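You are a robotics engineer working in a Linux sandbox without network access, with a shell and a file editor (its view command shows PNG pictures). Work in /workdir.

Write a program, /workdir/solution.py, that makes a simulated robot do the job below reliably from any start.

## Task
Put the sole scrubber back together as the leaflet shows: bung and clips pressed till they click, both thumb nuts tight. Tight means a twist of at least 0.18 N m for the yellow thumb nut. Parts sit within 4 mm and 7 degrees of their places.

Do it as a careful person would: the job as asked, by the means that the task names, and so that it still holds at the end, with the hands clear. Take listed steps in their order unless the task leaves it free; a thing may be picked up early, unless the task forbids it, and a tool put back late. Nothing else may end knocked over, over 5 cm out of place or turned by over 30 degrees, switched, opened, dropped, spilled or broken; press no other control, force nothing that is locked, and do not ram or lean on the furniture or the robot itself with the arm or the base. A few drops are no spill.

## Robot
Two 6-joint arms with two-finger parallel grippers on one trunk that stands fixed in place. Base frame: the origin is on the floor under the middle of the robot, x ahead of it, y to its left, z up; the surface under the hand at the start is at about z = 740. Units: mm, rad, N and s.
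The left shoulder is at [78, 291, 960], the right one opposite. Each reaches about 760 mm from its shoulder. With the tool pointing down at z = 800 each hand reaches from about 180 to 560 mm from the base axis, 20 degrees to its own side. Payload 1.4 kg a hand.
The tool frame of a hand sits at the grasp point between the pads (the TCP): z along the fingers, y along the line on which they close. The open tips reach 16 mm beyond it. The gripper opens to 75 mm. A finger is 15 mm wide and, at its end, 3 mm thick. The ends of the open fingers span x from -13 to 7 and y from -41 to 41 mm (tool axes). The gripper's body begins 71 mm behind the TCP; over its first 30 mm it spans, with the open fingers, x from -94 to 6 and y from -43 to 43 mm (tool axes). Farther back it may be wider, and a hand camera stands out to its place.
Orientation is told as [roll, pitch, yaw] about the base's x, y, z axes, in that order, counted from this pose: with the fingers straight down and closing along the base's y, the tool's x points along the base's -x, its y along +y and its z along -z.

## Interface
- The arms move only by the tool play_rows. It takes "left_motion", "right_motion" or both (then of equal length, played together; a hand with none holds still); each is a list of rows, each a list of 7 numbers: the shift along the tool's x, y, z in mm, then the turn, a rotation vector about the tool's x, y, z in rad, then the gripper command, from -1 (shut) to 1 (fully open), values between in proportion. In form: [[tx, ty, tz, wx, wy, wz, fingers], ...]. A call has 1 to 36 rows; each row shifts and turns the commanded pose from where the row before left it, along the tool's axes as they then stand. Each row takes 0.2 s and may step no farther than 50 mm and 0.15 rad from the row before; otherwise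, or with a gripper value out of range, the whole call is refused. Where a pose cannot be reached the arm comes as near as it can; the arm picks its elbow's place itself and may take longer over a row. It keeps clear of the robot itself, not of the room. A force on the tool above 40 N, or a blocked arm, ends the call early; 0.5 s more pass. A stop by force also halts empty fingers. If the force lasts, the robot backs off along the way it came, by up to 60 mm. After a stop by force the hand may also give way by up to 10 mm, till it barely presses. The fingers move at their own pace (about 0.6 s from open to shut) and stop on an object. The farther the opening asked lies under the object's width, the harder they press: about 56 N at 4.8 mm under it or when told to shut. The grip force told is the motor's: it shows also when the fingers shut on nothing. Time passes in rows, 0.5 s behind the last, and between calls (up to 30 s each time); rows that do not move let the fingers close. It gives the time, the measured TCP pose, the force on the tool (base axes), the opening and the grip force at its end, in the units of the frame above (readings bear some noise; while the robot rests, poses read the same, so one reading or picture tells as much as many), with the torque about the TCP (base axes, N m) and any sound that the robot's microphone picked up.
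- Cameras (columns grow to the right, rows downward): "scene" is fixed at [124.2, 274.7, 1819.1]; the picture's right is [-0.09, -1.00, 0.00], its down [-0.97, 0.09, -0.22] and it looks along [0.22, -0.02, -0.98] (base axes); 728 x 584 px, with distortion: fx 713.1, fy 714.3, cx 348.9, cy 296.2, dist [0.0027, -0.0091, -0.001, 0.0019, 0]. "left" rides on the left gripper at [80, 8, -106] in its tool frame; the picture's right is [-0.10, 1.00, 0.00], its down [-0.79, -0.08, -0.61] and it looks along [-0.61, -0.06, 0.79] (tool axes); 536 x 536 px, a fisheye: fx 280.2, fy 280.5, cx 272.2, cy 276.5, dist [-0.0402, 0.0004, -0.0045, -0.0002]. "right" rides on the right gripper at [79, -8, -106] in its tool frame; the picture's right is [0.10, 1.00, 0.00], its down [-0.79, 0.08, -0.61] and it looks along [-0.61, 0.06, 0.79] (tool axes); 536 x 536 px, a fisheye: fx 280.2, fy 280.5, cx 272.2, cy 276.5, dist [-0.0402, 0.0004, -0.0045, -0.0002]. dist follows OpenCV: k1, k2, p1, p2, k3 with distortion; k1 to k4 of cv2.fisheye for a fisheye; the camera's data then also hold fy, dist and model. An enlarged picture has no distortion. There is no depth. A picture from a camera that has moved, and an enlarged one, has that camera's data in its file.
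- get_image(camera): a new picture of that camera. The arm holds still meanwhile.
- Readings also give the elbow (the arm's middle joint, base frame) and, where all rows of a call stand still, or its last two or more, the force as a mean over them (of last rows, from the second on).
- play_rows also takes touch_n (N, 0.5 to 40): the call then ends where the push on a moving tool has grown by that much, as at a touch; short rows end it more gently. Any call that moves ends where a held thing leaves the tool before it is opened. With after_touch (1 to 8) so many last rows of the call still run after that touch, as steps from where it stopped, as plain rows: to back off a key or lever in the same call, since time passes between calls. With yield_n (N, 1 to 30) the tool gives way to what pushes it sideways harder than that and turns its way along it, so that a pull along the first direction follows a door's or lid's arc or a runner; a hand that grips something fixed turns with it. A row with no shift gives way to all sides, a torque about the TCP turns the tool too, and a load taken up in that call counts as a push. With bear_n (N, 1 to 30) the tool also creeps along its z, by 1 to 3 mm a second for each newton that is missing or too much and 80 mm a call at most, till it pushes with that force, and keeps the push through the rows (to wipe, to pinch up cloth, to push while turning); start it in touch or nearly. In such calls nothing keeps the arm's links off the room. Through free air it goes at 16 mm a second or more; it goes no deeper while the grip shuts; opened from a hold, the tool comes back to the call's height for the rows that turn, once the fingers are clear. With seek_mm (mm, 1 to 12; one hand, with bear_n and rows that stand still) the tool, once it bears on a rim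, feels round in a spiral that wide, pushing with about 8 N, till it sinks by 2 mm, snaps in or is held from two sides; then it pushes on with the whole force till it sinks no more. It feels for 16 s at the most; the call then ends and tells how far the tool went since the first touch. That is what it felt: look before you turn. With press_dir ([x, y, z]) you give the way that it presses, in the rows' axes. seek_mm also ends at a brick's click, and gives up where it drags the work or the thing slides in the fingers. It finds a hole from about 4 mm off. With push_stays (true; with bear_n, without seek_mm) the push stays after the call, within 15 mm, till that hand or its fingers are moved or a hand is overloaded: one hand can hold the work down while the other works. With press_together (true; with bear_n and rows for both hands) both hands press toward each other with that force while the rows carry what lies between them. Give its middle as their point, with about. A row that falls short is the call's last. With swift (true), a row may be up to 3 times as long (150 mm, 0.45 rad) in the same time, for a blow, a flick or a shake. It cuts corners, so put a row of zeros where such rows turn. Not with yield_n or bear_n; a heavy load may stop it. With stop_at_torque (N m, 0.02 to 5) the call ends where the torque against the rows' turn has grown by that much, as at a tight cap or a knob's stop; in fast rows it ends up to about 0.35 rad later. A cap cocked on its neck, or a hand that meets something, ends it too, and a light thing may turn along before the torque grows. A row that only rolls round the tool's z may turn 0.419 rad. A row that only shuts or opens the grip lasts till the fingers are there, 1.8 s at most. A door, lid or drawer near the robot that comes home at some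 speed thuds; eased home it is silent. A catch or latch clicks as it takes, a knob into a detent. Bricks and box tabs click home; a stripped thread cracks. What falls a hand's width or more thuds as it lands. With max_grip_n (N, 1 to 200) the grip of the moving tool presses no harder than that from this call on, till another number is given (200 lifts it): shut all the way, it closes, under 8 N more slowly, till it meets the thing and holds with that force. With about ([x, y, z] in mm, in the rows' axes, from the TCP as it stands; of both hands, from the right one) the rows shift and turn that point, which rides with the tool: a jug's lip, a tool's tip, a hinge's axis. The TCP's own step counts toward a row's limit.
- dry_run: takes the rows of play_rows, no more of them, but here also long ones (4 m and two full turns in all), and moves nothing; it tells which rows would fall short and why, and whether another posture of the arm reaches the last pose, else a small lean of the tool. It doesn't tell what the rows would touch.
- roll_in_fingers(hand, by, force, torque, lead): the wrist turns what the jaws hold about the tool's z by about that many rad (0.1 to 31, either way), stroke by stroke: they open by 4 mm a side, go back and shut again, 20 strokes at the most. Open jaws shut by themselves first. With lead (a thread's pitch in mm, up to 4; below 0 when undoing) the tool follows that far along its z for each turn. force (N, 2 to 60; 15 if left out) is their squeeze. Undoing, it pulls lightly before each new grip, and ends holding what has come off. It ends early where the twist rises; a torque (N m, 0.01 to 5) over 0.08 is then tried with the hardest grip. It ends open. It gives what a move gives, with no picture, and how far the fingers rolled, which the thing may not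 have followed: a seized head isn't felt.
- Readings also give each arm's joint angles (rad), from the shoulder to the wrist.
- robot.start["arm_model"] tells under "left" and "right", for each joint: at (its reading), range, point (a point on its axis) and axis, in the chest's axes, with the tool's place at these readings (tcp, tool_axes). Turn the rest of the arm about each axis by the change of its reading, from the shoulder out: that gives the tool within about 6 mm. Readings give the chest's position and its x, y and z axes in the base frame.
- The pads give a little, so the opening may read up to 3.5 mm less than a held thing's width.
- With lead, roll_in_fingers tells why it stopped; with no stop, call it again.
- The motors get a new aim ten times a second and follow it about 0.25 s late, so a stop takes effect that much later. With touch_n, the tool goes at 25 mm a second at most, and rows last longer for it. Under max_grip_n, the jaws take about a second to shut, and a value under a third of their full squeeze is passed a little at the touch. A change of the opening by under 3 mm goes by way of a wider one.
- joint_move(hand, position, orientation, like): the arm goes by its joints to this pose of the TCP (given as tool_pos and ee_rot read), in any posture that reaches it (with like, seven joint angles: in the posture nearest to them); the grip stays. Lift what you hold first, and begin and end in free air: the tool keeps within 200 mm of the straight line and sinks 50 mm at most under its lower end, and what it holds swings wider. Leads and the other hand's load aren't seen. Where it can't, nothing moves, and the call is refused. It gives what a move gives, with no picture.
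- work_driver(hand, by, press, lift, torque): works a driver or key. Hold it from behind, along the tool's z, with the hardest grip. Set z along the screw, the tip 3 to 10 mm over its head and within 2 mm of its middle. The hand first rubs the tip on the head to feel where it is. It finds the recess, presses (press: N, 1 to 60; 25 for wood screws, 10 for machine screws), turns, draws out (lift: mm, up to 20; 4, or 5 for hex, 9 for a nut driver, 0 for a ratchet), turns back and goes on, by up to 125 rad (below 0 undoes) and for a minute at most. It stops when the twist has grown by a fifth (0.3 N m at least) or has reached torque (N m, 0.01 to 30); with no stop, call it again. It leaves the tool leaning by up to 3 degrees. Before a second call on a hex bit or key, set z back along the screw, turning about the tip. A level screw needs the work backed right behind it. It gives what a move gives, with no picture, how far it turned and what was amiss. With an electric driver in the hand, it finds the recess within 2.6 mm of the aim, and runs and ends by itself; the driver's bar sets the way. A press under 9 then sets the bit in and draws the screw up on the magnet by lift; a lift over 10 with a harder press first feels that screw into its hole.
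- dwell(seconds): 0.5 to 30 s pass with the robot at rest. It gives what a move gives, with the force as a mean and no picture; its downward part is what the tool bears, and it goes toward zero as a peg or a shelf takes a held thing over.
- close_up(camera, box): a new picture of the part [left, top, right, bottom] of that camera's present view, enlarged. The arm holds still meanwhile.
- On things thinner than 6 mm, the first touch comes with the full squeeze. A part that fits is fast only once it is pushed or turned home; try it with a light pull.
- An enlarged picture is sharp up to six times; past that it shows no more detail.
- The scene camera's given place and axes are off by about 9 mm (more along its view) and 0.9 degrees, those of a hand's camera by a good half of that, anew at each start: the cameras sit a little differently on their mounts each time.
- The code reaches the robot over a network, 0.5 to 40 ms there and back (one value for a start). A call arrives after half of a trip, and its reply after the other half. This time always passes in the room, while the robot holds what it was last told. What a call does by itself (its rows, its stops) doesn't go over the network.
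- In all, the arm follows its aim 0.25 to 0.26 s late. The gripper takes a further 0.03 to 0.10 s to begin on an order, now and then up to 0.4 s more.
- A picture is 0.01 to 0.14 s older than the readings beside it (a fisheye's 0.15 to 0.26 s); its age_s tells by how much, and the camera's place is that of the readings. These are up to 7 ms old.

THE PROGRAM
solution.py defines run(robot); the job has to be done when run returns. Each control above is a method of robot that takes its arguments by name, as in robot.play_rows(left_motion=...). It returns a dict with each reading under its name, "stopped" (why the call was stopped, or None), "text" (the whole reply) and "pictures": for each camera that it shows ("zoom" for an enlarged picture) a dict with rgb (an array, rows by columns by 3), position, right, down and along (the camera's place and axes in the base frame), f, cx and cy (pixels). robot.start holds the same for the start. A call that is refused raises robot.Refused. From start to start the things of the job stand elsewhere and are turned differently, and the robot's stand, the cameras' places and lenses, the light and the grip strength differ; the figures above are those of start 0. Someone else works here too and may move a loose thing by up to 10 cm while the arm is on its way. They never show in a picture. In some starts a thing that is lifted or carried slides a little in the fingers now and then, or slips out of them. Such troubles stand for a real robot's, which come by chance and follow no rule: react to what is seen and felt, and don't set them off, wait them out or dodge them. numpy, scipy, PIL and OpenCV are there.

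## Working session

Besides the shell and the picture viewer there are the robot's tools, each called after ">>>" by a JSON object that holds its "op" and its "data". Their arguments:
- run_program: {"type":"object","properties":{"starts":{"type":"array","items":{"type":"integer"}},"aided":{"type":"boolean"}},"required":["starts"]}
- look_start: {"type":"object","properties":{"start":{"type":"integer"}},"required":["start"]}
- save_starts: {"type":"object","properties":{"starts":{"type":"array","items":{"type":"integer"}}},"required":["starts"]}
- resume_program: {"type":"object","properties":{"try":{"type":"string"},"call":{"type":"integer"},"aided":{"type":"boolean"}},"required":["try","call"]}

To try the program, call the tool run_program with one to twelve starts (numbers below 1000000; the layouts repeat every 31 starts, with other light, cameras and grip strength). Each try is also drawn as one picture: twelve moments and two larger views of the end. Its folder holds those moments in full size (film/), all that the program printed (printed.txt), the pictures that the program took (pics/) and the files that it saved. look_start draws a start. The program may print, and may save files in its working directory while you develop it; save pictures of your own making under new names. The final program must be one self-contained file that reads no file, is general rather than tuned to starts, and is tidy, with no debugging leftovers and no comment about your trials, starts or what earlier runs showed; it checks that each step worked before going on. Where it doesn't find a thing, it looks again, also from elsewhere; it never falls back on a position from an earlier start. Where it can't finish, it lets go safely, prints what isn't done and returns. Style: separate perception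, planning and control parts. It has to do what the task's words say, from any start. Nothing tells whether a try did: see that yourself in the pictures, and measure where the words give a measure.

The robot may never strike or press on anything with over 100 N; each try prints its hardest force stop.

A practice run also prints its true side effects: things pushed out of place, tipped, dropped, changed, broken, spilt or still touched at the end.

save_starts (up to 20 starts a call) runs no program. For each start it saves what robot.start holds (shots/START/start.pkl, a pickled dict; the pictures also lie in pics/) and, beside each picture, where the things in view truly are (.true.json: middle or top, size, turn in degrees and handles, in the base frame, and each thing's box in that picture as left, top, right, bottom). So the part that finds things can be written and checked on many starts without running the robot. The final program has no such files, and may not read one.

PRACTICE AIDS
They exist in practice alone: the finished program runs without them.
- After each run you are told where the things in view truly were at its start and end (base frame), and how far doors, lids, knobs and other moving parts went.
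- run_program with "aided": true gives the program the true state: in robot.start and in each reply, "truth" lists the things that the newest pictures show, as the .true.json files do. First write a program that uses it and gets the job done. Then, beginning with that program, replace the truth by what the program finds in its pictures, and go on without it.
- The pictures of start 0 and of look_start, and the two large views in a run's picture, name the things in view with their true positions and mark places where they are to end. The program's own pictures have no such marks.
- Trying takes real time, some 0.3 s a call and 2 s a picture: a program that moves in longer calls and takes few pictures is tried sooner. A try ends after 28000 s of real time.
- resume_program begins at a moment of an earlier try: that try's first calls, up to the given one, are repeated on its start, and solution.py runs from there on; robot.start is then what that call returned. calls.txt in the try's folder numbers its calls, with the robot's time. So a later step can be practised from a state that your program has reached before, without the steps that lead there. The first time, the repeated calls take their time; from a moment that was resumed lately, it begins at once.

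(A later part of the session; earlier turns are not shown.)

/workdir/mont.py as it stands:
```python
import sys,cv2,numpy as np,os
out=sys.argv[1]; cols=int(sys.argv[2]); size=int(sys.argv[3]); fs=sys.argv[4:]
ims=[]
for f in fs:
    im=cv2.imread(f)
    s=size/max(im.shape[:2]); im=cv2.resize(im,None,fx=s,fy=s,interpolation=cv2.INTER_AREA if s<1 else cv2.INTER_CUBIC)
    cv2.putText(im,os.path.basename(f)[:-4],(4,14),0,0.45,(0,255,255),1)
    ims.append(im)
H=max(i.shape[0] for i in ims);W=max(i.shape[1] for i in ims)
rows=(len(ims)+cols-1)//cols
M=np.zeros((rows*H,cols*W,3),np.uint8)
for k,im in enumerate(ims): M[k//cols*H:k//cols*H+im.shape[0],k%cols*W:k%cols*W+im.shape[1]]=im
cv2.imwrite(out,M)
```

```bash
cd /workdir && cat src/f_models.py
```

```text
# =============================================================================
# What the things look like
#
# The work frame lies in the middle of the scrubber's top face, with x toward the soap ring and y toward the studs.
# A part's frame lies in the middle of its underside, the roller's in the middle of its axle.
# =============================================================================


@dataclass(frozen=True)
class Colour:
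    """A hue in degrees with its width and usual chroma.

    Without a hue it is darkness below the brightness `strength`, with chroma counting `width` times as brightness.
    """
    hue: float
    width: float
    strength: float


RED, ORANGE, YELLOW = Colour(3, 10, 0.75), Colour(21, 7, 0.85), Colour(45, 7, 0.85)
GREEN, TEAL, BLUE = Colour(155, 12, 0.3), Colour(186, 18, 0.38), Colour(223, 14, 0.25)
WOOD = Colour(33, 7, 0.5)
DARK, BLACK, DULL = Colour(None, 0, 0.75), Colour(None, 1.5, 0.75), Colour(None, 0, 1.6)
ANY = math.nan

TABLE = -72.0
TABLE_HEIGHT = 740.0
BOARD_TOP = TABLE + 9
WELL_Y = -39.0
STUDS = ((-85.0, 50.25), (85.0, 50.25))
STUD_TOP = 72.0
THREAD_LENGTH = 7.0
RING = (113.05, -51.55)
BUTTON = (-113.05, -54.65)
WIDE_OPEN = 75.0

# A finger from tip to root: tool z, x of its back edge, and its inner and outer face's distance from the pad.
FINGER = ((16, -6, 0, 2.5), (0, -20, 0.6, 4.8), (-13, -32, 1, 7.7), (-32, -55, 4, 15), (-45, -80, 5.4, 20.7))
ROLL_AXIS = vec(-44, 0, 0)
PAD = vec(0, 0, 9)


@functools.lru_cache(maxsize=None)
def finger_solids(opening):
    return [Solid([(x, side * (opening / 2 + y), z) for z, back, *faces in pair for x in (7, back) for y in faces], 1, 1)
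            for side in (-1, 1) for pair in zip(FINGER, FINGER[1:])]


@functools.lru_cache(maxsize=None)
def palm_solids(opening):
    carriers = [block((-98, 9), (side * (opening / 2 - 1), side * (opening / 2 + 29)), (-58, -45)) for side in (-1, 1)]
    return carriers + [block((-97, 9), (-47, 47), (-86, -56)), drum(29, (-200, -86), centre=ROLL_AXIS[:2])]


def gripper_solids(opening):
    return finger_solids(round(opening)) + palm_solids(round(opening))


CAMERA_SOLIDS = [block((72, 103), (-23, 23), (-136, -104)), block((-15, 75), (-12, 12), (-135, -95))]
ROLL_MOTOR = block((-141, -70), (-30, 30), (-205, -135))
TRUNK = [block((-75, 152), (-428, 428), (800, 852))] + [drum(48, (852, 1010), centre=(60, y)) for y in (-300, 300)]


def housing(*shades):
    return [block((-137.6, -56), (-87.8, 87.8), (-60, -0.55), *shades),
            block((56, 137.6), (-87.8, 87.8), (-60, -0.55), *shades),
            block((-56, 56), (-87.8, -77.75), (-60, -0.55), *shades),
            block((-56, 56), (0.4, 87.8), (-60, -0.55), *shades)]


SCRUBBER = Shape(TEAL, [
    *housing(1, 0.55),
    block((-138.6, 138.6), (-88.8, 88.8), (TABLE, -60), 0, 0),
    block((-56, 56), (-77.75, 0.4), (-60, -26)),
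    *(block((-39.7, 39.7), (y - 2.05, y + 2.05), (0, 1.7), 0, 0) for y in 17.05 + 16 * np.arange(4)),
    drum(8.7, (0, 4.1), 0, 0, centre=BUTTON),
    drum(21.2, (0, 20.2), 0, 0, centre=RING),
    drum(17.2, (19.2, 20.5), centre=RING),
    *(drum(13.1, (0, 4), 0, ANY, centre=stud) for stud in STUDS),
    *(drum(6, (0, 76), centre=stud) for stud in STUDS),
    *(block((side * 58, side * 82), (-51, -25), (0, 22)) for side in (-1, 1))])

SCRUBBER_BODY = [
    *housing(),
    block((-139, 139), (-89, 89), (TABLE, -52)),
    block((-160, 160), (-13, 13), (TABLE, TABLE + 7)),
    block((-40, 40), (15, 67), (0, 2)),
    drum(12, (0, 7), centre=BUTTON),
    drum(21.2, (0, 20.2), centre=RING),
    *(drum(13.1, (0, 4), centre=stud) for stud in STUDS),
    *(drum(4.75, (0, STUD_TOP), centre=stud) for stud in STUDS),
    *(block((side * x[0], side * x[1]), (WELL_Y - y, WELL_Y + y), z) for side in (-1, 1)
      for x, y, z in (((50, 56), 39, (-52, -35)), ((60, 72), 10, (0, 18)), ((76, 79), 11.5, (0, 15))))]

# The leaflet's frame lies under the middle of its lower edge. Each drawing: middle, half size and darkness.
SHEET = Pose(turn((math.radians(69), 0, 0)), (0, 3, 8))
DRAWINGS = ((-152, 221, 40, 26, 1), (-51, 216, 49, 27, 0.6), (50, 216, 46, 27, 0.6), (151, 214, 36, 24, 0.7),
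            (-151, 127, 36, 24, 0.6), (-50, 124, 32, 21, 0.6), (50, 124, 32, 21, 0.6), (151, 126, 36, 23, 0.6),
            (-100, 47, 43, 28, 1), (102, 45, 53, 33, 1), (-80, 278, 118, 9, 0.6))
LEAFLET_BODY = Solid([(x, y, z) for x in (-214, 214) for y, z in ((-2, 0), (106, 290), (147, 290), (147, 0))])

# The scrubber is screwed to its table, which stands against a wall with a rail.
TABLE_TOP = (-520, 432), (-222, 280)
WALL = [block((-1500, 1500), (280, 500), (TABLE, 1200)), block((-1500, 1500), (195, 280), (260, 340))]

ON_SIDE = turn((0, math.pi / 2, 0))
ON_BACK = turn((math.pi / 2, 0, 0))
ON_HEAD = turn((math.pi, 0, 0))
ROUND = [turn_z(angle) for angle in np.arange(24) * math.pi / 12]
TWO_WAYS = [np.eye(3), turn_z(math.pi)]


@dataclass(eq=False)
class Hold:
    """A way to grip a part: the tool's yaw on it, its width there, and the face that the pads can take.

    The face is a span across and a span of height. The fingertips go down to `tips`; without that, the hold is only
    good for fetching the part.
    """
    yaw: float
    width: float
    across: tuple
    height: tuple
    tips: float = None
    cost: float = 0.0


@dataclass(eq=False)
class Kind:
    """A sort of thing: its looks and body, the turns that leave it alike, the ways it can rest, and its seats.

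    It first meets the scrubber at `entry` above a seat, finds its opening if it is off by less than `play` along x
    and y, and may be pressed on with growing `forces` once it is lower than `inside`.
    """
    name: str
    shape: Shape
    body: list
    alike: list
    rests: list
    holds: tuple = ()
    seats: tuple = ()
    entry: float = 0.0
    inside: float = 0.0
    play: tuple = (1.0, 1.0)
    forces: tuple = (10,)
    clicks: bool = False

    def __post_init__(self):
        self.corners = np.vstack([solid.corners for solid in self.body])
        self.skin = np.vstack([solid.skin(6) for solid in self.body])
        self.middle = (self.corners.min(axis=0) + self.corners.max(axis=0)) / 2
        self.telling = vec(1, 1, 0) if self.alike is ROUND else vec(0, 1, 1) if len(self.alike) > 2 else np.ones(3)

    def resting(self, R, x, y, level):
        """Its pose when turned by R, with its middle over x, y and its lowest point on a level."""
        middle = R @ self.middle
        return Pose(R, (x - middle[0], y - middle[1], level - (self.corners @ R[2]).min()))

    def gap(self, pose, other):
        """Distance and angle between two near poses, leaving out any spin that doesn't show."""
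        angles = rotvec_of(pose.R.T @ other.R) * self.telling
        return np.linalg.norm(pose(self.middle) - other(self.middle)), np.linalg.norm(angles)


def bung():
    solids = [drum(11, (6.8, 20.8), 1, 0.6), drum(11, (20.8, 22), 1, 0.7, top_radius=9.7), drum(6.5, (0, 6.8), 0.6, 0.6)]
    return Kind("drain bung", Shape(RED, solids, True), solids, ROUND, [np.eye(3), ON_SIDE, ON_HEAD],
                holds=(Hold(0, 22, (0, 0), (8, 21), 11),), seats=(upright(0, WELL_Y, -59),), entry=7, inside=12, play=(1, 1), forces=(26, 32), clicks=True)


def sieve():
    solids = [block((-55, 55), (-38, 38), (0, 2)), block((-3, 3), (-15, 15), (2, 16))]
    dots = grid([-5, -4, -3, -2, -1, 1, 2, 3, 4, 5], range(-3, 4), [0]) * 9.17 + (0, 0, 2)
    return Kind("sieve", Dots(DULL, solids, dots, 2.3), solids, TWO_WAYS, [np.eye(3)],
                holds=(Hold(math.pi / 2, 6, (-11, 11), (3, 15), 5),), seats=(upright(0, WELL_Y, -35),), entry=35, inside=29, play=(2.5, 2.5))


def roller():
    bristles = Solid(np.vstack([shaft(23.6, (-46, 46)).corners, shaft(21, (-50, 50)).corners]), 1, 1, fuzz=1.0)
    solids = [bristles, shaft(14, (-51, 51), 1, 1), shaft(4, (-74, -51), 0, 0), shaft(4, (51, 74), 0, 0)]
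    alike = [flip @ turn((angle, 0, 0)) for flip in TWO_WAYS for angle in np.arange(24) * math.pi / 12]
    return Kind("roller brush", Shape(BLUE, solids, True), [shaft(23, (-50.5, 50.5)), shaft(4, (-74.5, 74.5))], alike, [np.eye(3)],
                holds=(Hold(0, 47, (-40, 40), (0, 0), -8), Hold(0, 8, (54, 70), (0, 0), cost=0.5)), seats=(upright(0, WELL_Y, 8),), entry=14, inside=8, play=(1.5, 1.8))


def clip():
    bridge = (-8.6, 8.6), (-14, 14), (18.4, 27.1)
    legs = [block((-8.5, 8.5), (side * 10.15, side * 13.9), (0, 19.6), 0.8, 0.8) for side in (-1, 1)]
    return Kind("axle clip", Shape(ORANGE, [rounded(*bridge, 1.25, 1, 0.8), *legs], True), [block(*bridge), *legs], TWO_WAYS,
                [np.eye(3), ON_SIDE, ON_BACK, ON_HEAD],
                holds=(Hold(0, 28, (-4, 4), (3, 25), 11), Hold(math.pi / 2, 17, (-7, 7), (19, 26), 17.5, 0.3)),
                seats=(upright(-66, WELL_Y, 0), upright(66, WELL_Y, 0)), entry=18, inside=11, play=(3, 0.9), forces=(12, 24, 32), clicks=True)


def brush():
    bristles = Solid(np.vstack([drum(27.8, (7, 48)).corners, drum(25, (3, 52)).corners]), 1, 1, fuzz=1.0)
    solids = [drum(16, (50, 55), 0, 0.5), drum(5.25, (54.5, 55.05), 0.6, 0.6), bristles]
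    return Kind("side brush", Shape(BLACK, solids, edge_colour=DULL), [drum(28, (3, 52)), drum(16, (0, 55))], ROUND,
                [np.eye(3), ON_SIDE],
                holds=(Hold(0, 55, (0, 0), (12, 45), 28), Hold(0, 55, (0, 0), (12, 45), 14, 0.1)), seats=tuple(upright(*stud, 4) for stud in STUDS),
                entry=68, inside=61, play=(1.2, 1.2))


def nut():
    solids = [drum(15, (5, 16), 1, 0.6), drum(4.3, (15.5, 16.05), 0.25, 0.25), drum(9, (0, 5), 0.6, 0.6)]
    return Kind("thumb nut", Shape(YELLOW, solids, True), solids, ROUND, [np.eye(3), ON_SIDE, ON_HEAD],
                holds=(Hold(0, 30, (0, 0), (6, 15), 4.5),), seats=tuple(upright(*stud, 66) for stud in STUDS), entry=6, inside=3.5, play=(0.8, 0.8))


def bottle():
    solids = [drum(17, (0, 3.6), 0.7, 0.7), drum(17.1, (3.6, 57.2), 0.3, 0.3), drum(17, (57.2, 59), 1, 1),
              drum(17, (59, 70.2), 1, 1, top_radius=11.3), drum(11.3, (70.2, 85), 0.3, 0.3)]
    return Kind("soap bottle", Shape(GREEN, solids, True), [drum(17, (0, 62)), drum(11.3, (62, 85))], ROUND,
                [np.eye(3), ON_SIDE], holds=(Hold(0, 34, (0, 0), (15, 56), 38), Hold(0, 22.5, (0, 0), (71, 84), 70, 0.3)), seats=(upright(*RING, 0),),
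                entry=20, inside=14, play=(1, 1))


STEPS = BUNG, SIEVE, ROLLER, CLIP, BRUSH, NUT, BOTTLE = bung(), sieve(), roller(), clip(), brush(), nut(), bottle()
```

```bash
cd /workdir && cat src/h_find.py; ls runs/020_start135/dbg | head -40
```

```text
# =============================================================================
# Perception: finding things
# =============================================================================


@dataclass(eq=False)
class Thing:
    """Something that was seen, and how well it matched its kind."""
    kind: Kind
    pose: Pose
    score: float

    @property
    def middle(self):
        return self.pose(self.kind.middle)


class Plan:
    """A patch of a surface as a grid of points, onto which the images of several shots are laid."""

    def __init__(self, shots, x, y, step, lay):
        self.shots, self.step = shots, step
        columns, rows = np.arange(*x, step), np.arange(*y, step)
        self.points = lay(grid(columns, rows, [0]).reshape(len(columns), len(rows), 3))

    def blend(self, image_of):
        """The mean of the shots' images, the near and steep ones counting most, and where any shows the ground."""
        total, weight = np.zeros(self.points.shape[:2], np.float32), np.zeros(self.points.shape[:2], np.float32)
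        for shot in self.shots:
            values, seen = shot.look_up(image_of(shot), self.points)
            worth = seen * view_worth(shot, self.points)
            total, weight = total + worth * values, weight + worth
        return total / (weight + 1e-6), weight > 0.01

    def peaks(self, shape, size, count):
        """Places where a shape's stain stands out in a patch of about that size, the clearest first."""
        values, seen = self.blend(shape.stain)
        inner, outer, cover = (cv2.GaussianBlur(np.float32(image), (0, 0), share * size / self.step)
                               for image, share in ((values, 0.3), (values, 0.8), (seen, 0.8)))
        standout = (inner - outer / np.maximum(cover, 0.3)) * seen
        tops = np.nonzero((standout == ndimage.maximum_filter(standout, round(size / self.step))) & (standout > 0.06))
        return self.points[tops][np.argsort(-standout[tops])[:count]]


def view_worth(shot, points):
    """How well a shot would show things at some points: the nearer and the steeper, the better."""
    offset = shot.eye - points
    distance = np.linalg.norm(offset, axis=-1)
    return np.minimum(shot.view.focal[0] / distance, 1.5) ** 2 * (offset[..., 2] / distance) ** 2


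def find_scrubber(shot):
    """A first guess of the scrubber's pose, with its studs away from the origin, and its likeness."""
    best = Pose(), -1.0
    for x, y, _ in Plan([shot], (100, 1000), (-900, 900), 20, upright(0, 0, -15)).peaks(SCRUBBER, 220, 2):
        poses = [upright(x, y, 0, math.atan2(y, x) - math.pi / 2 + yaw) for yaw in both_ways(1.4, 0.14)]
        pose, _ = search([shot], SCRUBBER, poses, level_shifts(72, 12), 400)
        found = search([shot], SCRUBBER, [pose.turned(UP * yaw) for yaw in both_ways(0.1, 0.05)], level_shifts(12, 4), 900)
        best = max(best, found, key=score_of)
    return best


def fit_scrubber(shot, doubt, lean=0.06):
    """Fits the scrubber, which may lie `doubt` rad off its place as the camera sees it."""
    start, radii = Pose(), (10, 6, 4, 3)
    if doubt > 0.015:
        start, radii = search_round_eye(shot, SCRUBBER, start, min(2.5 * doubt, 0.16))[0], (16, 10, 6, 4, 3)
    return fit_shape(shot, SCRUBBER, start, spread_of((lean, lean, 0.06), 15.0), radii)


def find_leaflet(shots):
    """The leaflet's pose behind the scrubber, and its likeness."""
    step, half = 5, 600
    sheet = Plan([], (-210, 211), (0, 298), step, Pose()).points
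    stamp = np.float32(sum(ink * np.all(np.abs(sheet[..., :2] - (x, y)) < (w, h), axis=-1) for x, y, w, h, ink in DRAWINGS))

    def match(plane):
        dark, seen = Plan(shots, (-half, half), (0, 298), step, plane @ SHEET).blend(lambda shot: shot.image(DULL))
        ink = cv2.morphologyEx(np.float32(np.where(seen, dark, 1)), cv2.MORPH_TOPHAT, np.ones((15, 15), np.uint8)) * seen
        scores = cv2.matchTemplate(np.minimum(ink, 0.3), stamp, cv2.TM_CCOEFF_NORMED)[:, 0]
        return plane @ upright(scores.argmax() * step - half + 210, 0, 0), scores.max()

    pose, _ = max((match(upright(-150, y, TABLE)) for y in range(60, 220, 10)), key=score_of)
    planes = [pose @ upright(0, y, 0, yaw) for y, yaw in grid(both_ways(8, 4), both_ways(0.09, 0.03))]
    return max(map(match, planes), key=score_of)


def find_board(plan):
    """The draining board's solids: the wooden patch nearest to the scrubber, if there is one."""
    wooden = plan.blend(lambda shot: shot.image(WOOD, 1))[0] > 0.45
    labels, count = ndimage.label(ndimage.binary_opening(wooden, iterations=2))
    patches = [plan.points[labels == label] for label in range(1, count + 1)]
    patches = [patch for patch in patches if len(patch) * plan.step ** 2 > 5000]
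    if not patches:
        return []
    patch = min(patches, key=lambda patch: np.linalg.norm(patch.mean(axis=0)))
    middle, size, angle = cv2.minAreaRect(np.float32(patch[:, :2]))
    outline = cv2.boxPoints((middle, (size[0] + plan.step, size[1] + plan.step), angle))
    return [Solid([(x, y, z) for x, y in outline for z in (TABLE, BOARD_TOP - 2)])]


def match_rest(shot, kind, rest, place, level, reach):
    """The likeliest pose for a thing that rests one way within reach of a place, and its likeness."""
    if isinstance(kind.shape, Dots):
        plane = upright(*place[:2], level)
        pose, _ = kind.shape.search(shot, plane, 0.6 * kind.shape.size + reach, np.arange(0, math.pi, 0.07), 1.5)
        pose, score = kind.shape.search(shot, pose, 0.6 * kind.shape.size, both_ways(0.05, 0.02), 1.0)
        return pose, min(score / 0.8, 1)
    on_end = abs(rest[2, 2]) > 0.5
    yaws = ROUND if not on_end else ROUND[:1] if kind.alike is ROUND else ROUND[:12]
    step = max(kind.shape.size / 16, reach / 5)
    poses = [kind.resting(yaw @ rest, *place[:2], level) for yaw in yaws]
    pose, _ = search([shot], kind.shape, poses, level_shifts(reach, step), 200)
    poses = [pose.turned(UP * yaw, pose(kind.middle)) for yaw in (both_ways(0.17, 0.085) if len(yaws) > 1 else [0])]
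    return search([shot], kind.shape, poses, level_shifts(step, step / 3), 600)


def identify(shots, kind, place, level, reach):
    """The likeliest way for a thing of a kind to rest within reach of a place, going by the best two of some shots."""
    best = None
    for rest in kind.rests:
        found = sorted((match_rest(shot, kind, rest, place, level, reach) for shot in shots), key=score_of, reverse=True)
        score = np.mean([score for _, score in found[:2]]) - 0.05 * (rest is not kind.rests[0])
        if best is None or score > best.score:
            best = Thing(kind, found[0][0], score)
        if best.score > 0.84 or best.score < 0.3:
            break
    return best


def best_shots(shots, place, size, count):
    """The shots that show most of a thing of some size at a place, and show it best."""
    around = place + grid(*[(-size / 2, size / 2)] * 2, (0, size / 2))
    worth = [shot.look_up(shot.view.rgb, around)[1].mean() ** 3 * view_worth(shot, place) for shot in shots]
    return [shots[index] for index in np.argsort(worth)[::-1][:count] if worth[index] > 0.1 * max(worth)]


def fit_part(shot, kind, guess, tight, loose, reach=(5, 5, 3.5)):
    """Fits a part near a guess, with the looser of two spreads only where that plainly does better."""
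    start = kind.shape.nearby(shot, [guess], reach)
    near, far = (fit_shape(shot, kind.shape, guess, spread, (9, 6, 4.5, 3.5, 3), start) for spread in (tight, loose))
    return far if far.share > near.share + 0.05 else near


def fit_resting(shot, kind, guess):
    """Fits a part that rests on its level, or leans a little."""
    axes = guess.R.T
    return fit_part(shot, kind, guess, spread_of((0.004, 0.004, 0.15), (5, 5, 2.5), axes), spread_of(0.15, 6, axes))


def fit_any_rest(shot, kind, guesses, level):
    """Fits a part near some guesses; if none does well, also as it might rest there in other ways."""
    def merit(fit):
        return fit.share + 0.1 * (fit.pose.lean < 0.3)

    best = max((fit_resting(shot, kind, guess) for guess in guesses), key=merit)
    if merit(best) > 0.8 or len(kind.rests) == 1:
        return best
    others = [match_rest(shot, kind, rest, best.pose(kind.middle), level, 8)[0] for rest in kind.rests]
    return max([best] + [fit_resting(shot, kind, guess) for guess in others], key=merit)


def fit_held(shot, kind, tool, grip):
    """Fits a part between the fingers, where it may have slid; `grip` is its pose in the tool's frame."""
    guess, axes = tool @ grip, grip.R.T
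    tight, loose = spread_of(0.005, (2, 1, 2), axes), spread_of((0.04, 0.15, 0.04), (4, 1, 4), axes)
    fit = fit_part(shot, kind, guess, tight, loose)
    if fit.share < 0.9:
        swung = [guess.turned(tool.R[:, 1] * angle, tool(PAD)) for angle in both_ways(0.6, 0.1)]
        slid = kind.shape.nearby(shot, swung, (2, 16, 10.5))
        other = fit_part(shot, kind, slid, loose, loose)
        fit = other if other.share > fit.share + 0.04 else fit
    return fit


def fit_seated(shot, kind, seat):
    """Fits a part that should sit in its seat."""
    return fit_part(shot, kind, seat, spread_of(0.01, 0.8), spread_of(0.15, 6))


class World:
    """What is known of the table: the leaflet, the board, the loose things and the parts that sit in their seats.

    It also keeps the things that a close look didn't bear out, the places that the first looks didn't show, and the
    tool poses that were tried in vain.
    """

    def __init__(self):
        self.leaflet = [([LEAFLET_BODY], upright(x, 100, TABLE)) for x in (-150, -350)]
        self.board, self.loose, self.doubted, self.seated, self.in_vain = [], [], [], [], []
        self.unseen = True

    def take_stock(self, shots):
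        """Notes all that some shots show. Unless it is found, the leaflet is taken to be wherever it might stand."""
        leaflet, score = find_leaflet([shot.behind([(SCRUBBER_BODY, Pose())]) for shot in shots])
        note("leaflet", leaflet.p, round(math.degrees(leaflet.yaw)), round(score, 2))  #DEV
        if score > 0.45:
            self.leaflet = [([LEAFLET_BODY], leaflet)]
        shots = [shot.behind(self.screens()) for shot in shots]
        self.board = find_board(self.plan(shots, BOARD_TOP - TABLE))
        for kind in STEPS:
            self.take_in(shots, kind)
        self.unseen = ~np.any([shows_well(shot.behind(self.bodies()), self.places()) for shot in shots], axis=0)

    def places(self):
        """A coarse grid of points just over the table and what is fixed on it."""
        return self.plan([], 4, 20.0).points

    def free_seats(self, kind):
        return [seat for seat in kind.seats if not any(taken is seat for _, taken in self.seated)]

    def credit(self, thing):
        """A thing's score, less for each time that a close look didn't find it there."""
        misses = [old for old in self.doubted if old.kind is thing.kind and old.pose.gap(thing.pose)[0] < 15]
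        return thing.score - 0.15 * len(misses)

    def candidates(self, kind):
        """The loose things of a kind, the surest first."""
        return sorted((thing for thing in self.loose if thing.kind is kind), key=lambda thing: -self.credit(thing))

    def lacks(self, kind):
        """Whether fewer things of a kind are surely known than are still needed."""
        return sum(self.credit(thing) > 0.7 for thing in self.candidates(kind)) < len(self.free_seats(kind))

    def level_at(self, places):
        """The height of what a thing would rest on at some places."""
        x, y = np.abs(places[..., 0]), places[..., 1]
        level = np.full(x.shape, TABLE)
        for board in self.board:
            level[board.depth(places * (1, 1, 0) + UP * (TABLE + 3)) < 0] = BOARD_TOP
        level[(x < 138) & (np.abs(y) < 88)] = 0
        level[(x < 56) & (np.abs(y - WELL_Y) < 39)] = -52 if self.free_seats(SIEVE) else -33
        return level

    def assembled(self):
        return [(kind.body, seat) for kind, seat in self.seated]

    def screens(self):
        return [(SCRUBBER_BODY, Pose()), *self.leaflet, *self.assembled()]

    def bodies(self, without=None):
        things = [thing for kind in STEPS for thing in self.candidates(kind)[:len(self.free_seats(kind))]]
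        return [(thing.kind.body, thing.pose) for thing in things if thing is not without]

    def obstacles(self, without=None):
        return [(self.board + WALL, Pose()), *self.screens(), *self.bodies(without)]

    def plan(self, shots, height, step=4.0):
        return Plan(shots, *TABLE_TOP, step, lambda places: places + UP * (self.level_at(places)[..., None] + height))

    def take_in(self, shots, kind):
        """Notes the things of a kind that some shots show, in place of those that were known there."""
        size = np.median(kind.shape.high - kind.shape.low)
        heights = (60, 20) if kind is BOTTLE else (kind.resting(np.eye(3), 0, 0, 3)(kind.middle)[2],)
        seen = []
        for place in np.vstack([self.plan(shots, height).peaks(kind.shape, size, len(kind.seats) + 3) for height in heights]):
            clearest = best_shots(shots, place, size, 3)
            if clearest:
                seen.append(identify(clearest, kind, place, self.level_at(place), 0.3 * kind.shape.size + 5))
        self.loose = [thing for thing in self.loose
                      if thing.kind is not kind or not any(in_plain_sight(shot, thing) for shot in shots)]
        for thing in seen:
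            self.note(thing)

    def note(self, new):
        """Keeps a thing, unless something that matches better stands in its place, or a seated part."""
        def near(middle):
            return np.linalg.norm((middle - new.middle)[:2]) < 0.5 * new.kind.shape.size + 5

        twins = [old for old in self.candidates(new.kind) if near(old.middle)]
        in_seat = any(near(seat.p) for kind, seat in self.seated if kind is new.kind)
        if new.score > 0.62 and on_table(new.middle) and not in_seat and all(new.score > old.score - 0.03 for old in twins):
            self.loose = [thing for thing in self.loose if thing not in twins] + [new]


def on_table(places, margin=0.0):
    low, high = np.transpose(TABLE_TOP)
    return np.all((places[..., :2] > low + margin) & (places[..., :2] < high - margin), axis=-1)


def shows_well(shot, places):
    return shot.look_up(shot.view.rgb, places)[1] & ~shot.hides(places.reshape(-1, 3)).reshape(places.shape[:-1]) & (view_worth(shot, places) > 0.3)


def in_plain_sight(shot, thing):
    corners = thing.pose(thing.kind.corners[thing.kind.corners[:, 2] > thing.kind.middle[2]])
    seen = shot.view.inside(shot.view.project(corners), 25) & ~shot.hides(corners, 6.0)
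    return seen.all() and view_worth(shot, thing.middle) > 0.4
038_001_base.jpg
038_002_base.jpg
038_003_base.jpg
038_004_base.jpg
038_005_base.jpg
038_006_base.jpg
038_007_base.jpg
038_008_base.jpg
038_009_base.jpg
038_010_base.jpg
038_011_base.jpg
038_012_base.jpg
038_013_base.jpg
038_014_base.jpg
039_015_world.jpg
042_016_base.jpg
043_017_rest.jpg
057_018_base.jpg
058_019_held.jpg
069_020_base.jpg
069_021_world.jpg
074_022_base.jpg
075_023_rest.jpg
078_024_base.jpg
079_025_rest.jpg
091_026_base.jpg
092_027_held.jpg
108_028_base.jpg
109_029_rest.jpg
121_030_base.jpg
122_031_held.jpg
166_032_base.jpg
167_033_held.jpg
250_034_base.jpg
251_035_held.jpg
332_036_base.jpg
333_037_held.jpg
418_038_base.jpg
419_039_held.jpg
435_040_base.jpg
```

```bash
cd /workdir && cat src/e_track.py
```

```text
# =============================================================================
# Perception: fitting shapes to pictures
# =============================================================================


def white_of(rgb):
    """The colour that plain light grey has in a picture."""
    pixels = rgb[::4, ::4].reshape(-1, 3).astype(np.float32)
    high = pixels.max(axis=1)
    grey = (high - pixels.min(axis=1) < 0.22 * high) & (high > np.percentile(high, 55)) & (high < 250)
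    return np.median(pixels[grey], axis=0) if grey.sum() > 50 else np.full(3, 150, np.float32)


def sample(image, pixels):
    flat = np.asarray(pixels, np.float32).reshape(-1, 2)
    values = ndimage.map_coordinates(image, flat[:, ::-1].T, order=1, mode="nearest")
    return values.reshape(np.shape(pixels)[:-1])


class Shot:
    """A placed view with the screens, as (solids, pose) pairs, that may hide things in it."""

    CELL = 4

    def __init__(self, view, white, screens=()):
        self.view, self.white, self.screens = view, white, list(screens)
        self.images, self.depth = {}, None

    @property
    def eye(self):
        return self.view.pose.p

    def behind(self, screens):
        """The same picture with further screens."""
        other = Shot(self.view, self.white, self.screens + list(screens))
        other.images = self.images
        return other

    def image(self, colour, blur=0.0, evened=False):
        """How strongly each pixel shows a colour, 1 being its usual strength; `evened` makes shadows count less."""
        if "tones" not in self.images:
            hue, saturation, value = cv2.split(cv2.cvtColor(self.view.rgb / self.white, cv2.COLOR_RGB2HSV))
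            self.images["tones"] = hue, saturation * value, (self.view.rgb / self.white).mean(axis=2)
        if (colour, blur, evened) not in self.images:
            hue, chroma, brightness = self.images["tones"]
            if blur:
                image = cv2.GaussianBlur(np.clip(self.image(colour), 0, 1), (0, 0), blur)
            elif evened:
                image = 1.7 * self.image(colour) / (self.image(colour) + 0.7)
            elif colour.hue is None:
                image = np.clip(1 - (brightness + colour.width * chroma) / colour.strength, 0, 1)
            else:
                apart = np.abs(hue - colour.hue)
                image = np.clip(3 - 2 * np.minimum(apart, 360 - apart) / colour.width, 0, 1) * chroma / colour.strength
            self.images[colour, blur, evened] = image.astype(np.float32)
        return self.images[colour, blur, evened]

    def channels(self):
        """Red, green and blue, evened so that steps in the shadow count as well."""
        if "channels" not in self.images:
            self.images["channels"] = cv2.split(np.log(self.view.rgb / self.white + np.float32(0.35)))
        return self.images["channels"]

    def headings(self, colour):
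        """At each pixel, the squared normal of the edge there as a complex number; small away from a colour's edges."""
        if ("headings", colour) not in self.images:
            slopes = np.array([[ndimage.gaussian_filter(channel, 1.2, order) for order in ((0, 1), (1, 0))]
                               for channel in self.channels()])
            slopes = slopes[:, 0] + 1j * slopes[:, 1]
            heading, energy = (ndimage.gaussian_filter(image.sum(axis=0), 1.2) for image in (slopes ** 2, np.abs(slopes) ** 2))
            beside = np.clip(ndimage.maximum_filter(self.image(colour, 1), 9) / 0.25, 0.2, 1)
            self.images["headings", colour] = beside * heading / (energy + 0.015 ** 2)
        return self.images["headings", colour]

    def scale(self, point):
        """Pixels per millimetre at a point."""
        pixels = self.view.project(point + np.vstack([np.zeros(3), self.view.pose.R.T[:2]]))
        return np.linalg.norm(pixels[1:] - pixels[0], axis=1).mean()

    def reach(self, rays, swell):
        reach = np.full(len(rays), np.inf)
        for solids, pose in self.screens:
            reach = np.minimum(reach, cast(solids, pose.inv()(self.eye), rays @ pose.R, swell)[0])
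        return reach

    def hides(self, points, swell=1.5):
        return self.reach(unit(points - self.eye), swell) < np.linalg.norm(points - self.eye, axis=1) - swell

    def look_up(self, image, points):
        """An image's values at many points, and which of them are in sight."""
        if self.depth is None:
            columns, rows = (np.arange(0, size, self.CELL) + self.CELL / 2 for size in self.view.size)
            rays = self.view.rays_of(grid(columns, rows)) @ self.view.pose.R.T
            self.depth = self.reach(rays, 1.0).reshape(len(columns), len(rows))
        local = self.view.pose.inv()(points)
        pixels = self.view.pixels_of(local)
        seen = self.view.inside(pixels) & (local[..., 2] > 0)
        column, row = np.moveaxis(np.round(pixels * seen[..., None]).astype(int), -1, 0)
        seen &= np.linalg.norm(local, axis=-1) < self.depth[column // self.CELL, row // self.CELL] + 8
        return image[row, column], seen

    def flattened(self, image, plane, half, step):
        """An image laid onto the x-y plane of a pose, with where it is in sight and the points that it stands for."""
        ticks = both_ways(half, step)
        points = plane(grid(ticks, ticks, [0])).reshape(len(ticks), len(ticks), 3)
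        values, seen = self.look_up(image, points)
        return values * seen, seen, points


class Matches:
    """Points of a shape, each tied along a direction in the picture to the pixel where it was found."""

    def __init__(self, view, points, found, normals, weights, expected, ragged=False):
        self.view, self.points, self.found, self.normals = view, points, found, normals
        self.weights, self.expected, self.ragged = weights, expected, ragged

    def misfit(self, pose, swell=0.0):
        """How far each point is off, if ragged outlines seem wider than the shape's by `swell`."""
        return np.sum((self.view.project(pose(self.points)) - self.found) * self.normals, axis=1) - swell * self.ragged


class Shape:
    """Solids that show one colour, whose edges may be clearer in another.

    If they are `glossy`, either of two faces can be the brighter one, and a face may mirror another colour.
    """

    def __init__(self, colour, solids, glossy=False, edge_colour=None):
        self.colour, self.solids, self.glossy, self.edge_colour = colour, solids, glossy, edge_colour or colour
        corners = np.vstack([solid.corners for solid in solids])
        self.low, self.high = corners.min(axis=0), corners.max(axis=0)
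        self.middle, self.size = (self.low + self.high) / 2, (self.high - self.low).max()
        self.ragged = any(solid.fuzz for solid in solids)

    def stain(self, shot):
        """An image in which the shape makes a bright patch."""
        return shot.image(self.colour, 1)

    def probes(self, eye, count):
        """Points on and round the shape, as seen from an eye, with the shade expected at each."""
        rim = 0.2 * np.median(self.high - self.low)
        aims = np.random.default_rng(0).uniform(self.low - rim, self.high + rim, (count, 3))
        rays = unit(aims - eye)
        reach, shade = cast(self.solids, eye, rays)
        nearest = min(np.linalg.norm(self.middle - eye) - 0.3 * self.size, reach.min())
        points = eye + rays * np.where(np.isfinite(reach), reach, nearest)[:, None]
        return points[np.isfinite(shade)], shade[np.isfinite(shade)]

    def nearby(self, shot, poses, reach):
        """The likeliest of some poses, when each may shift by up to `reach` mm along the camera's three axes."""
        pace = self.size / 40 if self.ragged else 2.5 / shot.scale(poses[0].p)
        axes = np.vstack([shot.view.pose.R.T[:2], unit(poses[0](self.middle) - shot.eye)])
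        shifts = grid(*map(both_ways, reach, (pace, pace, 3.5))) @ axes
        if self.ragged:
            return search([shot], self, poses, shifts, 800)[0]
        best = poses[0], -1.0
        for pose in poses:
            points, _, _, normals, _, length, *_ = (values[::2] for values in self.edges(shot, pose))
            pixels = shot.view.project(pose(points) + shifts[:, None]).round().astype(int)
            column, row = np.moveaxis(np.clip(pixels, 0, np.subtract(shot.view.size, 1)), -1, 0)
            scores = (shot.headings(self.colour)[row, column] @ (length * (normals @ (1, -1j)) ** 2)).real / (length.sum() + 20)
            if scores.max() > best[1]:
                best = pose.shifted(shifts[scores.argmax()]), scores.max()
        return best[0]

    def edges(self, shot, pose):
        """The pieces of edge in sight.

        Gives their points, pixels, tangents, normals toward the stronger shade, steps in shade, lengths and
        raggedness in pixels, and whether the step may also go the other way.
        """
        view = shot.view
        eye, scale = pose.inv()(shot.eye), shot.scale(pose(self.middle))
        outlines = [solid.outline(eye, np.clip(5 / scale, 0.8, 5)) for solid in self.solids]
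        points, along, length = (np.concatenate(column) for column in zip(*outlines))
        grain = np.repeat([max(solid.fuzz * scale, 1) for solid in self.solids], [len(piece[0]) for piece in outlines])
        across = unit(np.cross(unit(points - eye), along) + 1e-9)
        reach, shade = cast(self.solids, eye, unit(np.vstack([points + 0.25 * across, points - 0.25 * across]) - eye))
        step = np.nan_to_num(np.subtract(*shade.reshape(2, -1)))
        either_way = self.glossy & (shade.reshape(2, -1).min(axis=0) > 0.5)
        pixels = view.project(pose(points))
        keep = reach.reshape(2, -1).max(axis=0) > np.linalg.norm(points - eye, axis=1) - 1.5
        keep &= (np.abs(step) > 0.25) & view.inside(pixels, 3)
        keep[keep] = ~shot.hides(pose(points[keep]))
        tangents = view.project(pose(points + along)) - pixels
        stretch = np.linalg.norm(tangents, axis=1) + 1e-9
        tangents /= stretch[:, None]
        normals = tangents[:, ::-1] * (1, -1)
        normals *= np.sign(np.sum((view.project(pose(points + across)) - pixels) * normals, axis=1) * step)[:, None]
        return [values[keep] for values in (points, pixels, tangents, normals, np.abs(step), length * stretch, grain, either_way)]

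    def match(self, shot, pose, radius):
        """Ties each piece of visible edge to the nearest fitting step in the picture."""
        points, pixels, tangents, normals, step, length, grain, either_way = self.edges(shot, pose)
        by_any_colour = self.glossy and radius < 5 and not self.ragged
        images = shot.channels() if by_any_colour else [shot.image(self.edge_colour, evened=self.glossy)]
        along, across = tangents * grain[:, None], normals * grain[:, None]
        offsets, slopes = nearest_steps(images, pixels, along, across, radius, either_way | by_any_colour)
        expected = step * np.minimum(length / 4, 1.0) / np.sqrt(grain)
        weights = expected * np.clip(slopes / (0.12 * step) - 0.25, 0, 1)
        found = pixels + offsets[:, None] * across
        return Matches(shot.view, points, found, normals / grain[:, None], weights, expected, grain > 1)


class Dots(Shape):
    """A plate with dark dots on its top face."""

    def __init__(self, colour, solids, dots, radius):
        super().__init__(colour, solids)
        self.dots, self.radius = dots, radius
        self.window = grid(both_ways(2 * radius, 0.5), both_ways(2 * radius, 0.5), [0])
        self.window = self.window[np.linalg.norm(self.window, axis=1) < 1.8 * radius]

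    def stain(self, shot):
        specks = cv2.morphologyEx(shot.image(self.colour), cv2.MORPH_TOPHAT, np.ones((6, 6), np.uint8))
        return np.clip(specks / 0.04 - 1, 0, 2) * (shot.image(self.colour, 3) < 0.6)

    def nearby(self, shot, poses, reach):
        found = [self.search(shot, pose, 0.6 * self.size + max(reach), both_ways(0.04, 0.04), 1.0) for pose in poses]
        return max(found, key=score_of)[0]

    def match(self, shot, pose, radius):
        """Ties each visible dot to the middle of the dark spot beside it."""
        view, image = shot.view, shot.image(self.colour)
        dots = self.dots[view.inside(view.project(pose(self.dots)), 8)]
        dots = dots[~shot.hides(pose(dots), self.radius + 1)]
        spots, off_middle = dots.copy(), np.linalg.norm(self.window, axis=1) / self.radius
        for _ in range(3):
            dark = sample(image, view.project(pose(spots[:, None] + self.window)))
            plate = np.median(dark[:, off_middle > 1.3], axis=1)
            contrast = np.percentile(dark, 88, axis=1) - plate
            mass = np.clip((dark - plate[:, None]) / (contrast[:, None] + 1e-3) - 0.3, 0, 0.4) + 1e-6
            spots += mass @ self.window / mass.sum(axis=1, keepdims=True)
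        roundness = mass[:, off_middle < 0.8].mean(axis=1) - mass[:, off_middle > 1.3].mean(axis=1)
        weights = np.clip(contrast / 0.06 - 0.5, 0, 1) * np.clip(roundness / 0.1 - 2, 0, 1)
        return Matches(view, np.repeat(dots, 2, axis=0), np.repeat(view.project(pose(spots)), 2, axis=0),
                       np.tile(np.eye(2), (len(dots), 1)), np.repeat(2 * weights, 2), np.full(2 * len(dots), 2.0))

    def search(self, shot, plane, half, yaws, step):
        """The best match of the dots on the plane of a pose, among turns about its z, and its likeness."""
        level = self.dots[0, 2]
        dark, seen, points = shot.flattened(shot.image(self.colour), plane @ upright(0, 0, level), half, step)
        dark = cv2.GaussianBlur(dark.astype(np.float32), (0, 0), 1.0 / step)
        disc = cv2.getStructuringElement(cv2.MORPH_ELLIPSE, (2 * round(1.7 * self.radius / step) + 1,) * 2)
        spots = np.minimum(cv2.morphologyEx(dark, cv2.MORPH_TOPHAT, disc), 0.2) * cv2.erode(seen.astype(np.uint8), disc)
        reach = round(0.55 * self.size / step)
        rough = np.random.default_rng(0).normal(0, 0.02, spots.shape).astype(np.float32)
        best = plane, -1.0
        for yaw in yaws:
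            stamp = np.zeros((2 * reach + 1,) * 2, np.float32)
            for x, y, _ in self.dots @ turn_z(yaw).T / step + reach:
                cv2.circle(stamp, (round(16 * y), round(16 * x)), round(16 * self.radius / step), 1.0, -1, shift=4)
            _, score, _, (column, row) = cv2.minMaxLoc(cv2.matchTemplate(spots + rough, stamp, cv2.TM_CCOEFF_NORMED))
            if score > best[1]:
                best = Pose(plane.R @ turn_z(yaw), points[row + reach, column + reach]) @ upright(0, 0, -level), score
        return best


def nearest_steps(images, pixels, tangents, normals, radius, either_way):
    """How far along each normal some images rise (or, `either_way`, change) most steeply nearby, and how steeply."""
    offsets = both_ways(radius + 2, 0.5)
    lines = pixels[:, None] + offsets[:, None] * normals[:, None]
    profiles = [sum(sample(image, lines + k * tangents[:, None]) for k in both_ways(1.4, 0.7)) / 5 for image in images]
    slopes = ndimage.gaussian_filter1d(profiles, 1.6, axis=2, order=1, mode="nearest") * 2
    slope = np.where(either_way[:, None], np.linalg.norm(slopes, axis=0), slopes[0])
    peaks = np.zeros_like(slope)
    peaks[:, 1:-1] = slope[:, 1:-1] * ((slope[:, 1:-1] >= slope[:, :-2]) & (slope[:, 1:-1] > slope[:, 2:]))
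    best = np.clip(np.argmax(peaks * np.exp(-0.5 * (offsets / (0.8 * radius)) ** 2), axis=1), 1, len(offsets) - 2)
    rows = np.arange(len(best))
    before, peak, after = (slope[rows, best + k] for k in (-1, 0, 1))
    shift = np.clip(0.5 * (before - after) / np.minimum(before - 2 * peak + after, -1e-9), -1, 1)
    return offsets[best] + 0.5 * shift, peaks[rows, best]


@dataclass
class Fit:
    """A pose, the share of the shape's edges that were found there, their amount, and the pose's covariance."""
    pose: Pose
    share: float
    amount: float
    covariance: np.ndarray


def spread_of(angles, lengths, axes=np.eye(3)):
    """The covariance of a pose that may be off by so much about and along some axes."""
    both = np.kron(np.eye(2), axes)
    return both @ np.diag(np.square([*np.broadcast_to(angles, 3), *np.broadcast_to(lengths, 3)])) @ both.T


def fit_shape(shot, shape, guess, spread, radii, start=None):
    """Refines a shape's pose; `spread` is the guess's covariance in the shape's axes, `radii` are in pixels."""
    trust = block_diag(np.linalg.inv(spread), 2.0)
    change = np.append((guess.inv() @ (start or guess)).twist, 0.0)
    steps = np.diag([1e-4] * 3 + [1e-2] * 4)

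    def misfit(change):
        return matches.misfit(guess.nudged(change[:6]), change[6])

    for radius in radii:
        matches = shape.match(shot, guess.nudged(change[:6]), radius)
        if matches.weights.sum() < 3:
            return Fit(guess.nudged(change[:6]), 0.0, 0.0, spread)
        error = misfit(change)
        slopes = np.stack([(misfit(change + step) - error) / step.max() for step in steps], 1)
        move = np.zeros(7)
        for scale in np.geomspace(radius / 2, max(radius / 8, 0.45), 5):
            firm = matches.weights / (1 + ((error + slopes @ move) / scale) ** 2) ** 2 / (3 * scale) ** 2
            sure = (slopes.T * firm) @ slopes + trust
            move = -np.linalg.solve(sure, (slopes.T * firm) @ error + trust @ change)
        change = change + move
    amount = matches.weights[np.abs(misfit(change)) < max(1.2, radii[-1] / 2.5)].sum()
    DEV["swell"] = change[6]  #DEV
    return Fit(guess.nudged(change[:6]), amount / matches.expected.sum(), amount, np.linalg.inv(sure)[:6, :6])


def likeness(shot, shape, points, shade):
    """Correlation of the picture with the expected shades for stacks of probes, less where they are hidden."""
    blur = np.clip(round(0.02 * shape.size * shot.scale(points.reshape(-1, 3).mean(axis=0))), 1, 3)
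    values, seen = shot.look_up(shot.image(shape.colour, blur), points)
    share = seen / (seen.sum(axis=-1, keepdims=True) + 1e-6)
    values = values - np.sum(share * values, axis=-1, keepdims=True)
    shade = shade - np.sum(share * shade, axis=-1, keepdims=True)
    scatter = (np.sum(share * values ** 2, axis=-1) + 0.006) * (np.sum(share * shade ** 2, axis=-1) + 0.003)
    return np.sum(share * values * shade, axis=-1) / np.sqrt(scatter) * np.minimum(seen.mean(axis=-1) / 0.6, 1) ** 0.5


def score_of(found):
    return found[1]


def search(shots, shape, poses, shifts, count=300):
    """The most likely among some poses, each moved by some shifts, and its likeness."""
    best = poses[0], -1.0
    for pose in poses:
        scores = np.zeros(len(shifts))
        for shot in shots:
            points, shade = shape.probes(pose.inv()(shot.eye), count)
            scores += likeness(shot, shape, pose(points) + shifts[:, None], shade) / len(shots)
        if scores.max() > best[1]:
            best = pose.shifted(shifts[scores.argmax()]), scores.max()
    return best


def level_shifts(reach, step):
    return grid(both_ways(reach, step), both_ways(reach, step), [0])


def search_round_eye(shot, shape, guess, reach):
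    """The most likely among turns of a guess round the camera, by up to `reach` rad, and its likeness."""
    points, shade = shape.probes(guess.inv()(shot.eye), 900)
    spokes, best = guess(points) - shot.eye, np.zeros(3)
    for ticks in (both_ways(reach, reach / 4), both_ways(reach / 6, reach / 12)):
        turns = best + grid(ticks, ticks, ticks)
        turned = spokes @ np.swapaxes(Rotation.from_rotvec(turns).as_matrix(), 1, 2)
        scores = likeness(shot, shape, shot.eye + turned, shade)
        best = turns[scores.argmax()]
    return guess.turned(best, shot.eye), scores.max()
```

```bash
cd /workdir && D=runs/020_start135/dbg; python3 mont.py tmp/m.jpg 3 400 $D/075_023_rest.jpg $D/079_025_rest.jpg $D/092_027_held.jpg $D/109_029_rest.jpg $D/122_031_held.jpg $D/058_019_held.jpg; cat exp/harness.py | head -220
```

```text
# ---- development harness ----
import pickle, time, traceback, os, copy
np.set_printoptions(precision=2, suppress=True, linewidth=200)
T0 = time.time()
DEV = dict(robot=None, n=0, images=True)


def note(*a):
    r = DEV["robot"]
    with open("notes.txt", "a") as f:
        print(f"[{r.calls if r else 0:4d} {time.time() - T0:4.0f}s]", *a, file=f)


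def _dot(im, p, col, r=14):
    if np.abs(p).max() < 5000:
        cv2.circle(im, tuple(map(int, np.round(p * 16))), r, col, -1, cv2.LINE_AA, 4)


def save_overlay(name, shot, edges=(), wires=()):
    if not DEV["images"]:
        return
    im = shot.view.rgb.copy()
    for solids, pose in wires:
        eye = pose.inv()(shot.eye)
        P = np.vstack([s.outline(eye, 3 / shot.scale(pose(solids[0].middle)))[0] for s in solids])
        ok = cast(solids, eye, unit(P - eye))[0] > np.linalg.norm(P - eye, axis=1) - 1.0
        for p in shot.view.project(pose(P[ok])):
            _dot(im, p, (255, 0, 255), 8)
    for shape, pose in edges:
        e = shape.match(shot, pose, 3.5)
        for p, w, x, rr in zip(shot.view.project(pose(e.points)), e.weights, e.expected, e.misfit(pose)):
            _dot(im, p, (0, 255, 0) if w > .3 * x and abs(rr) < 1.4 else (255, 0, 0))
    os.makedirs("dbg", exist_ok=True)
    DEV["n"] += 1
    cv2.imwrite(f"dbg/{DEV['robot'].calls:03d}_{DEV['n']:03d}_{name}.jpg", im[:, :, ::-1])


def show_scrubber(station, capture, shot, fit, used):
    note("  base", capture.hand, "share %.2f amount %d" % (fit.share, fit.amount), used, np.degrees(fit.pose.twist[:3]), fit.pose.p,
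         "chi %.1f" % station.calibration.last[1] if used else "")
    save_overlay("base", shot, [(SCRUBBER, fit.pose)])


def show_part(name, shot, kind, fit, guess, wires=()):
    d = (guess.inv() @ fit.pose).twist
    note("  " + name, kind.name, "share %.2f amount %d" % (fit.share, fit.amount), np.degrees(guess.R @ d[:3]), guess.R @ d[3:])
    save_overlay(name, shot, [(kind.shape, fit.pose)], wires)
    keep_shot(name, shot, kind=kind, fit=fit.pose, guess=guess, tool=shot.screens[0][1])


def state(st, arm, held, turned, tag):
    part = arm.tool @ held.grip
    note("   ", tag, "off", part.p - turned.p, "rot", np.degrees(rotvec_of(part.R @ turned.R.T)), "F", arm.reply[arm.hand + "_force"], "M", arm.reply[arm.hand + "_moment"], "open", arm.opening, "short", np.degrees(arm.aim - arm.joints), arm.sounds)


def true_of(word):
    return [{k: t[k] for k in t if k in ("centre", "yaw", "tilt", "foot_top_z", "size")} for t in DEV.get("truth", []) if word in t["name"]]


def show_world(st, shots, kinds=STEPS):
    for k in kinds:
        note(k.name, *[f"{t.middle[:2].round()} yaw {math.degrees(t.pose.yaw):.0f} lean {math.degrees(t.pose.lean):.0f} s {t.score:.2f};" for t in st.world.candidates(k)])
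    save_overlay("world", shots[0], wires=st.world.bodies() + ([(st.world.board, Pose())] if st.world.board else []) + st.world.leaflet[:1])


class Recorder:
    """Counts calls and keeps the replies without their pixels."""

    def __init__(self, robot, calls=0):
        self.robot, self.calls, self.log = robot, calls, []
        self.start, self.Refused = robot.start, robot.Refused

    def __getattr__(self, name):
        def call(**kw):
            if name == "dry_run":
                self.calls += 1
                reply = self.robot.dry_run(**kw)
                self.log.append((self.calls, name, {}, {**reply, "pictures": {}}))
                "short" in reply["text"] and note("SHORT", reply["text"][:260])
                return reply
            self.calls += 1
            try:
                began = time.time()
                reply = getattr(self.robot, name)(**kw)
                reply["real_s"] = time.time() - began
            except self.Refused as e:
                note("REFUSED", name, e)
                raise
            light = {k: v for k, v in reply.items() if k != "pictures"}
            light["pictures"] = {c: {**p, "rgb": cv2.imencode(".png", p["rgb"], [cv2.IMWRITE_PNG_COMPRESSION, 1])[1]} for c, p in reply.get("pictures", {}).items()}
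            self.log.append((self.calls, name, kw, light))
            if reply.get("stopped"):
                note("STOPPED", reply["stopped"])
            if reply.get("truth"):
                DEV["truth"] = reply["truth"]
            extra = [l for l in reply["text"].split("\n") if "out of reach" in l or not l.startswith(("left", "right", "time_s", "chest", "stops so", "truth"))]
            if extra and name not in ("get_image", "close_up"):
                note("TEXT", extra, {k: v for k, v in reply.items() if not k.startswith(("left", "right", "time_s", "chest", "text", "pictures", "stopped", "truth", "real_s"))})
            return reply
        return call

    def save(self):
        pickle.dump(dict(start=self.start, log=self.log), open("log.pkl", "wb"))


def _shared():
    names = {"robot": DEV["robot"]}
    for i, k in enumerate(STEPS):
        names[f"kind{i}"] = k
        names.update({f"seat{i}_{j}": s for j, s in enumerate(k.seats)})
        names.update({f"hold{i}_{j}": s for j, s in enumerate(k.holds)})
    names.update({n: v for n, v in globals().items() if isinstance(v, (type, Solid))})
    return names


def checkpoint(name, *state, quiet=False):
    ids = {id(v): n for n, v in _shared().items()}

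    class P(pickle.Pickler):
        def persistent_id(self, obj):
            return ids.get(id(obj))

        def reducer_override(self, obj):
            if id(type(obj)) in ids and not isinstance(obj, type) and type(obj).__module__ == Pose.__module__:
                return object.__new__, (type(obj),), obj.__dict__
            return NotImplemented
    os.makedirs("ck", exist_ok=True)
    P(open(f"ck/{DEV['robot'].calls:03d}_{name}.pkl", "wb")).dump(state)
    quiet or note("CHECKPOINT", name)


def restore(path):
    names = _shared()

    class U(pickle.Unpickler):
        def persistent_load(self, n):
            return names.get(n)
    return U(open(path, "rb")).load()


def harnessed(body, calls=0):
    def run(robot):
        DEV["robot"] = robot = Recorder(robot, calls)
        try:
            body(robot)
        except Exception:
            note(traceback.format_exc())
            print(traceback.format_exc()[-600:])
        finally:
            robot.save()
            note("end")
    return run


def keep_shot(name, shot, **more):
    """Saves a placed shot for offline work."""
    view = copy.copy(shot.view)
    view.rgb = cv2.imencode(".png", view.rgb, [cv2.IMWRITE_PNG_COMPRESSION, 1])[1]
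    checkpoint("shot_" + name, Shot(view, shot.white, shot.screens), more, quiet=True)


BASES = [(452, 192), (376, 47), (358, 447), (484, 36), (396, 56), (472, 200), (480, 316), (505, 177), (468, -20), (412, 64), (524, 84), (476, 4), (404, 192), (456, 312), (520, 44), (448, -308), (400, 324), (532, -92), (532, 28), (472, -112), (376, 156), (408, 140), (468, -108), (477, -36), (460, 96), (504, 60), (464, -336), (444, 216), (524, 152), (432, 108), (416, -48)]


def layout_of(st):
    return int(np.argmin(np.linalg.norm(np.array(BASES) - st.calibration.state[:2], axis=1)))


def tell_truth(st, kind):
    S = st.calibration.stand()
    for t in DEV.get("truth", []):
        if t["name"].split()[-2:] == kind.name.split()[-2:] or kind is SIEVE and "sieve" in t["name"]:
            note("    TRUE", S(vec(*t["centre"])), "yaw %.0f" % (t["yaw"] + math.degrees(S.yaw)), "tilt", t["tilt"], t["foot_top_z"], {k: v for k, v in t.items() if k not in ("name", "centre", "yaw", "tilt", "foot_top_z", "size", "box", "boxes")})


def log_stroke(st, arm, tool, tag):
    S = st.calibration.stand()
    near = [t for t in DEV.get("truth", []) if "nut" in t["name"] and np.linalg.norm(S(vec(*t["centre"]))[:2] - tool(PAD)[:2]) < 15]
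    note("  ", tag, (near[0]["yaw"], near[0]["centre"][2]) if near else "", "lag %.1f" % np.degrees(rotvec_of(arm.tool.R @ tool.R.T))[2], "off", (arm.tool(PAD) - tool(PAD)).round(1),
         "F", vec(*arm.reply[arm.hand + "_force"]).round(), "Mz", arm.twist, "open", arm.opening, "grip", arm.reply[arm.hand + "_grasp_force"], "fr", np.degrees(arm.friction), arm.sounds[-2:])
```

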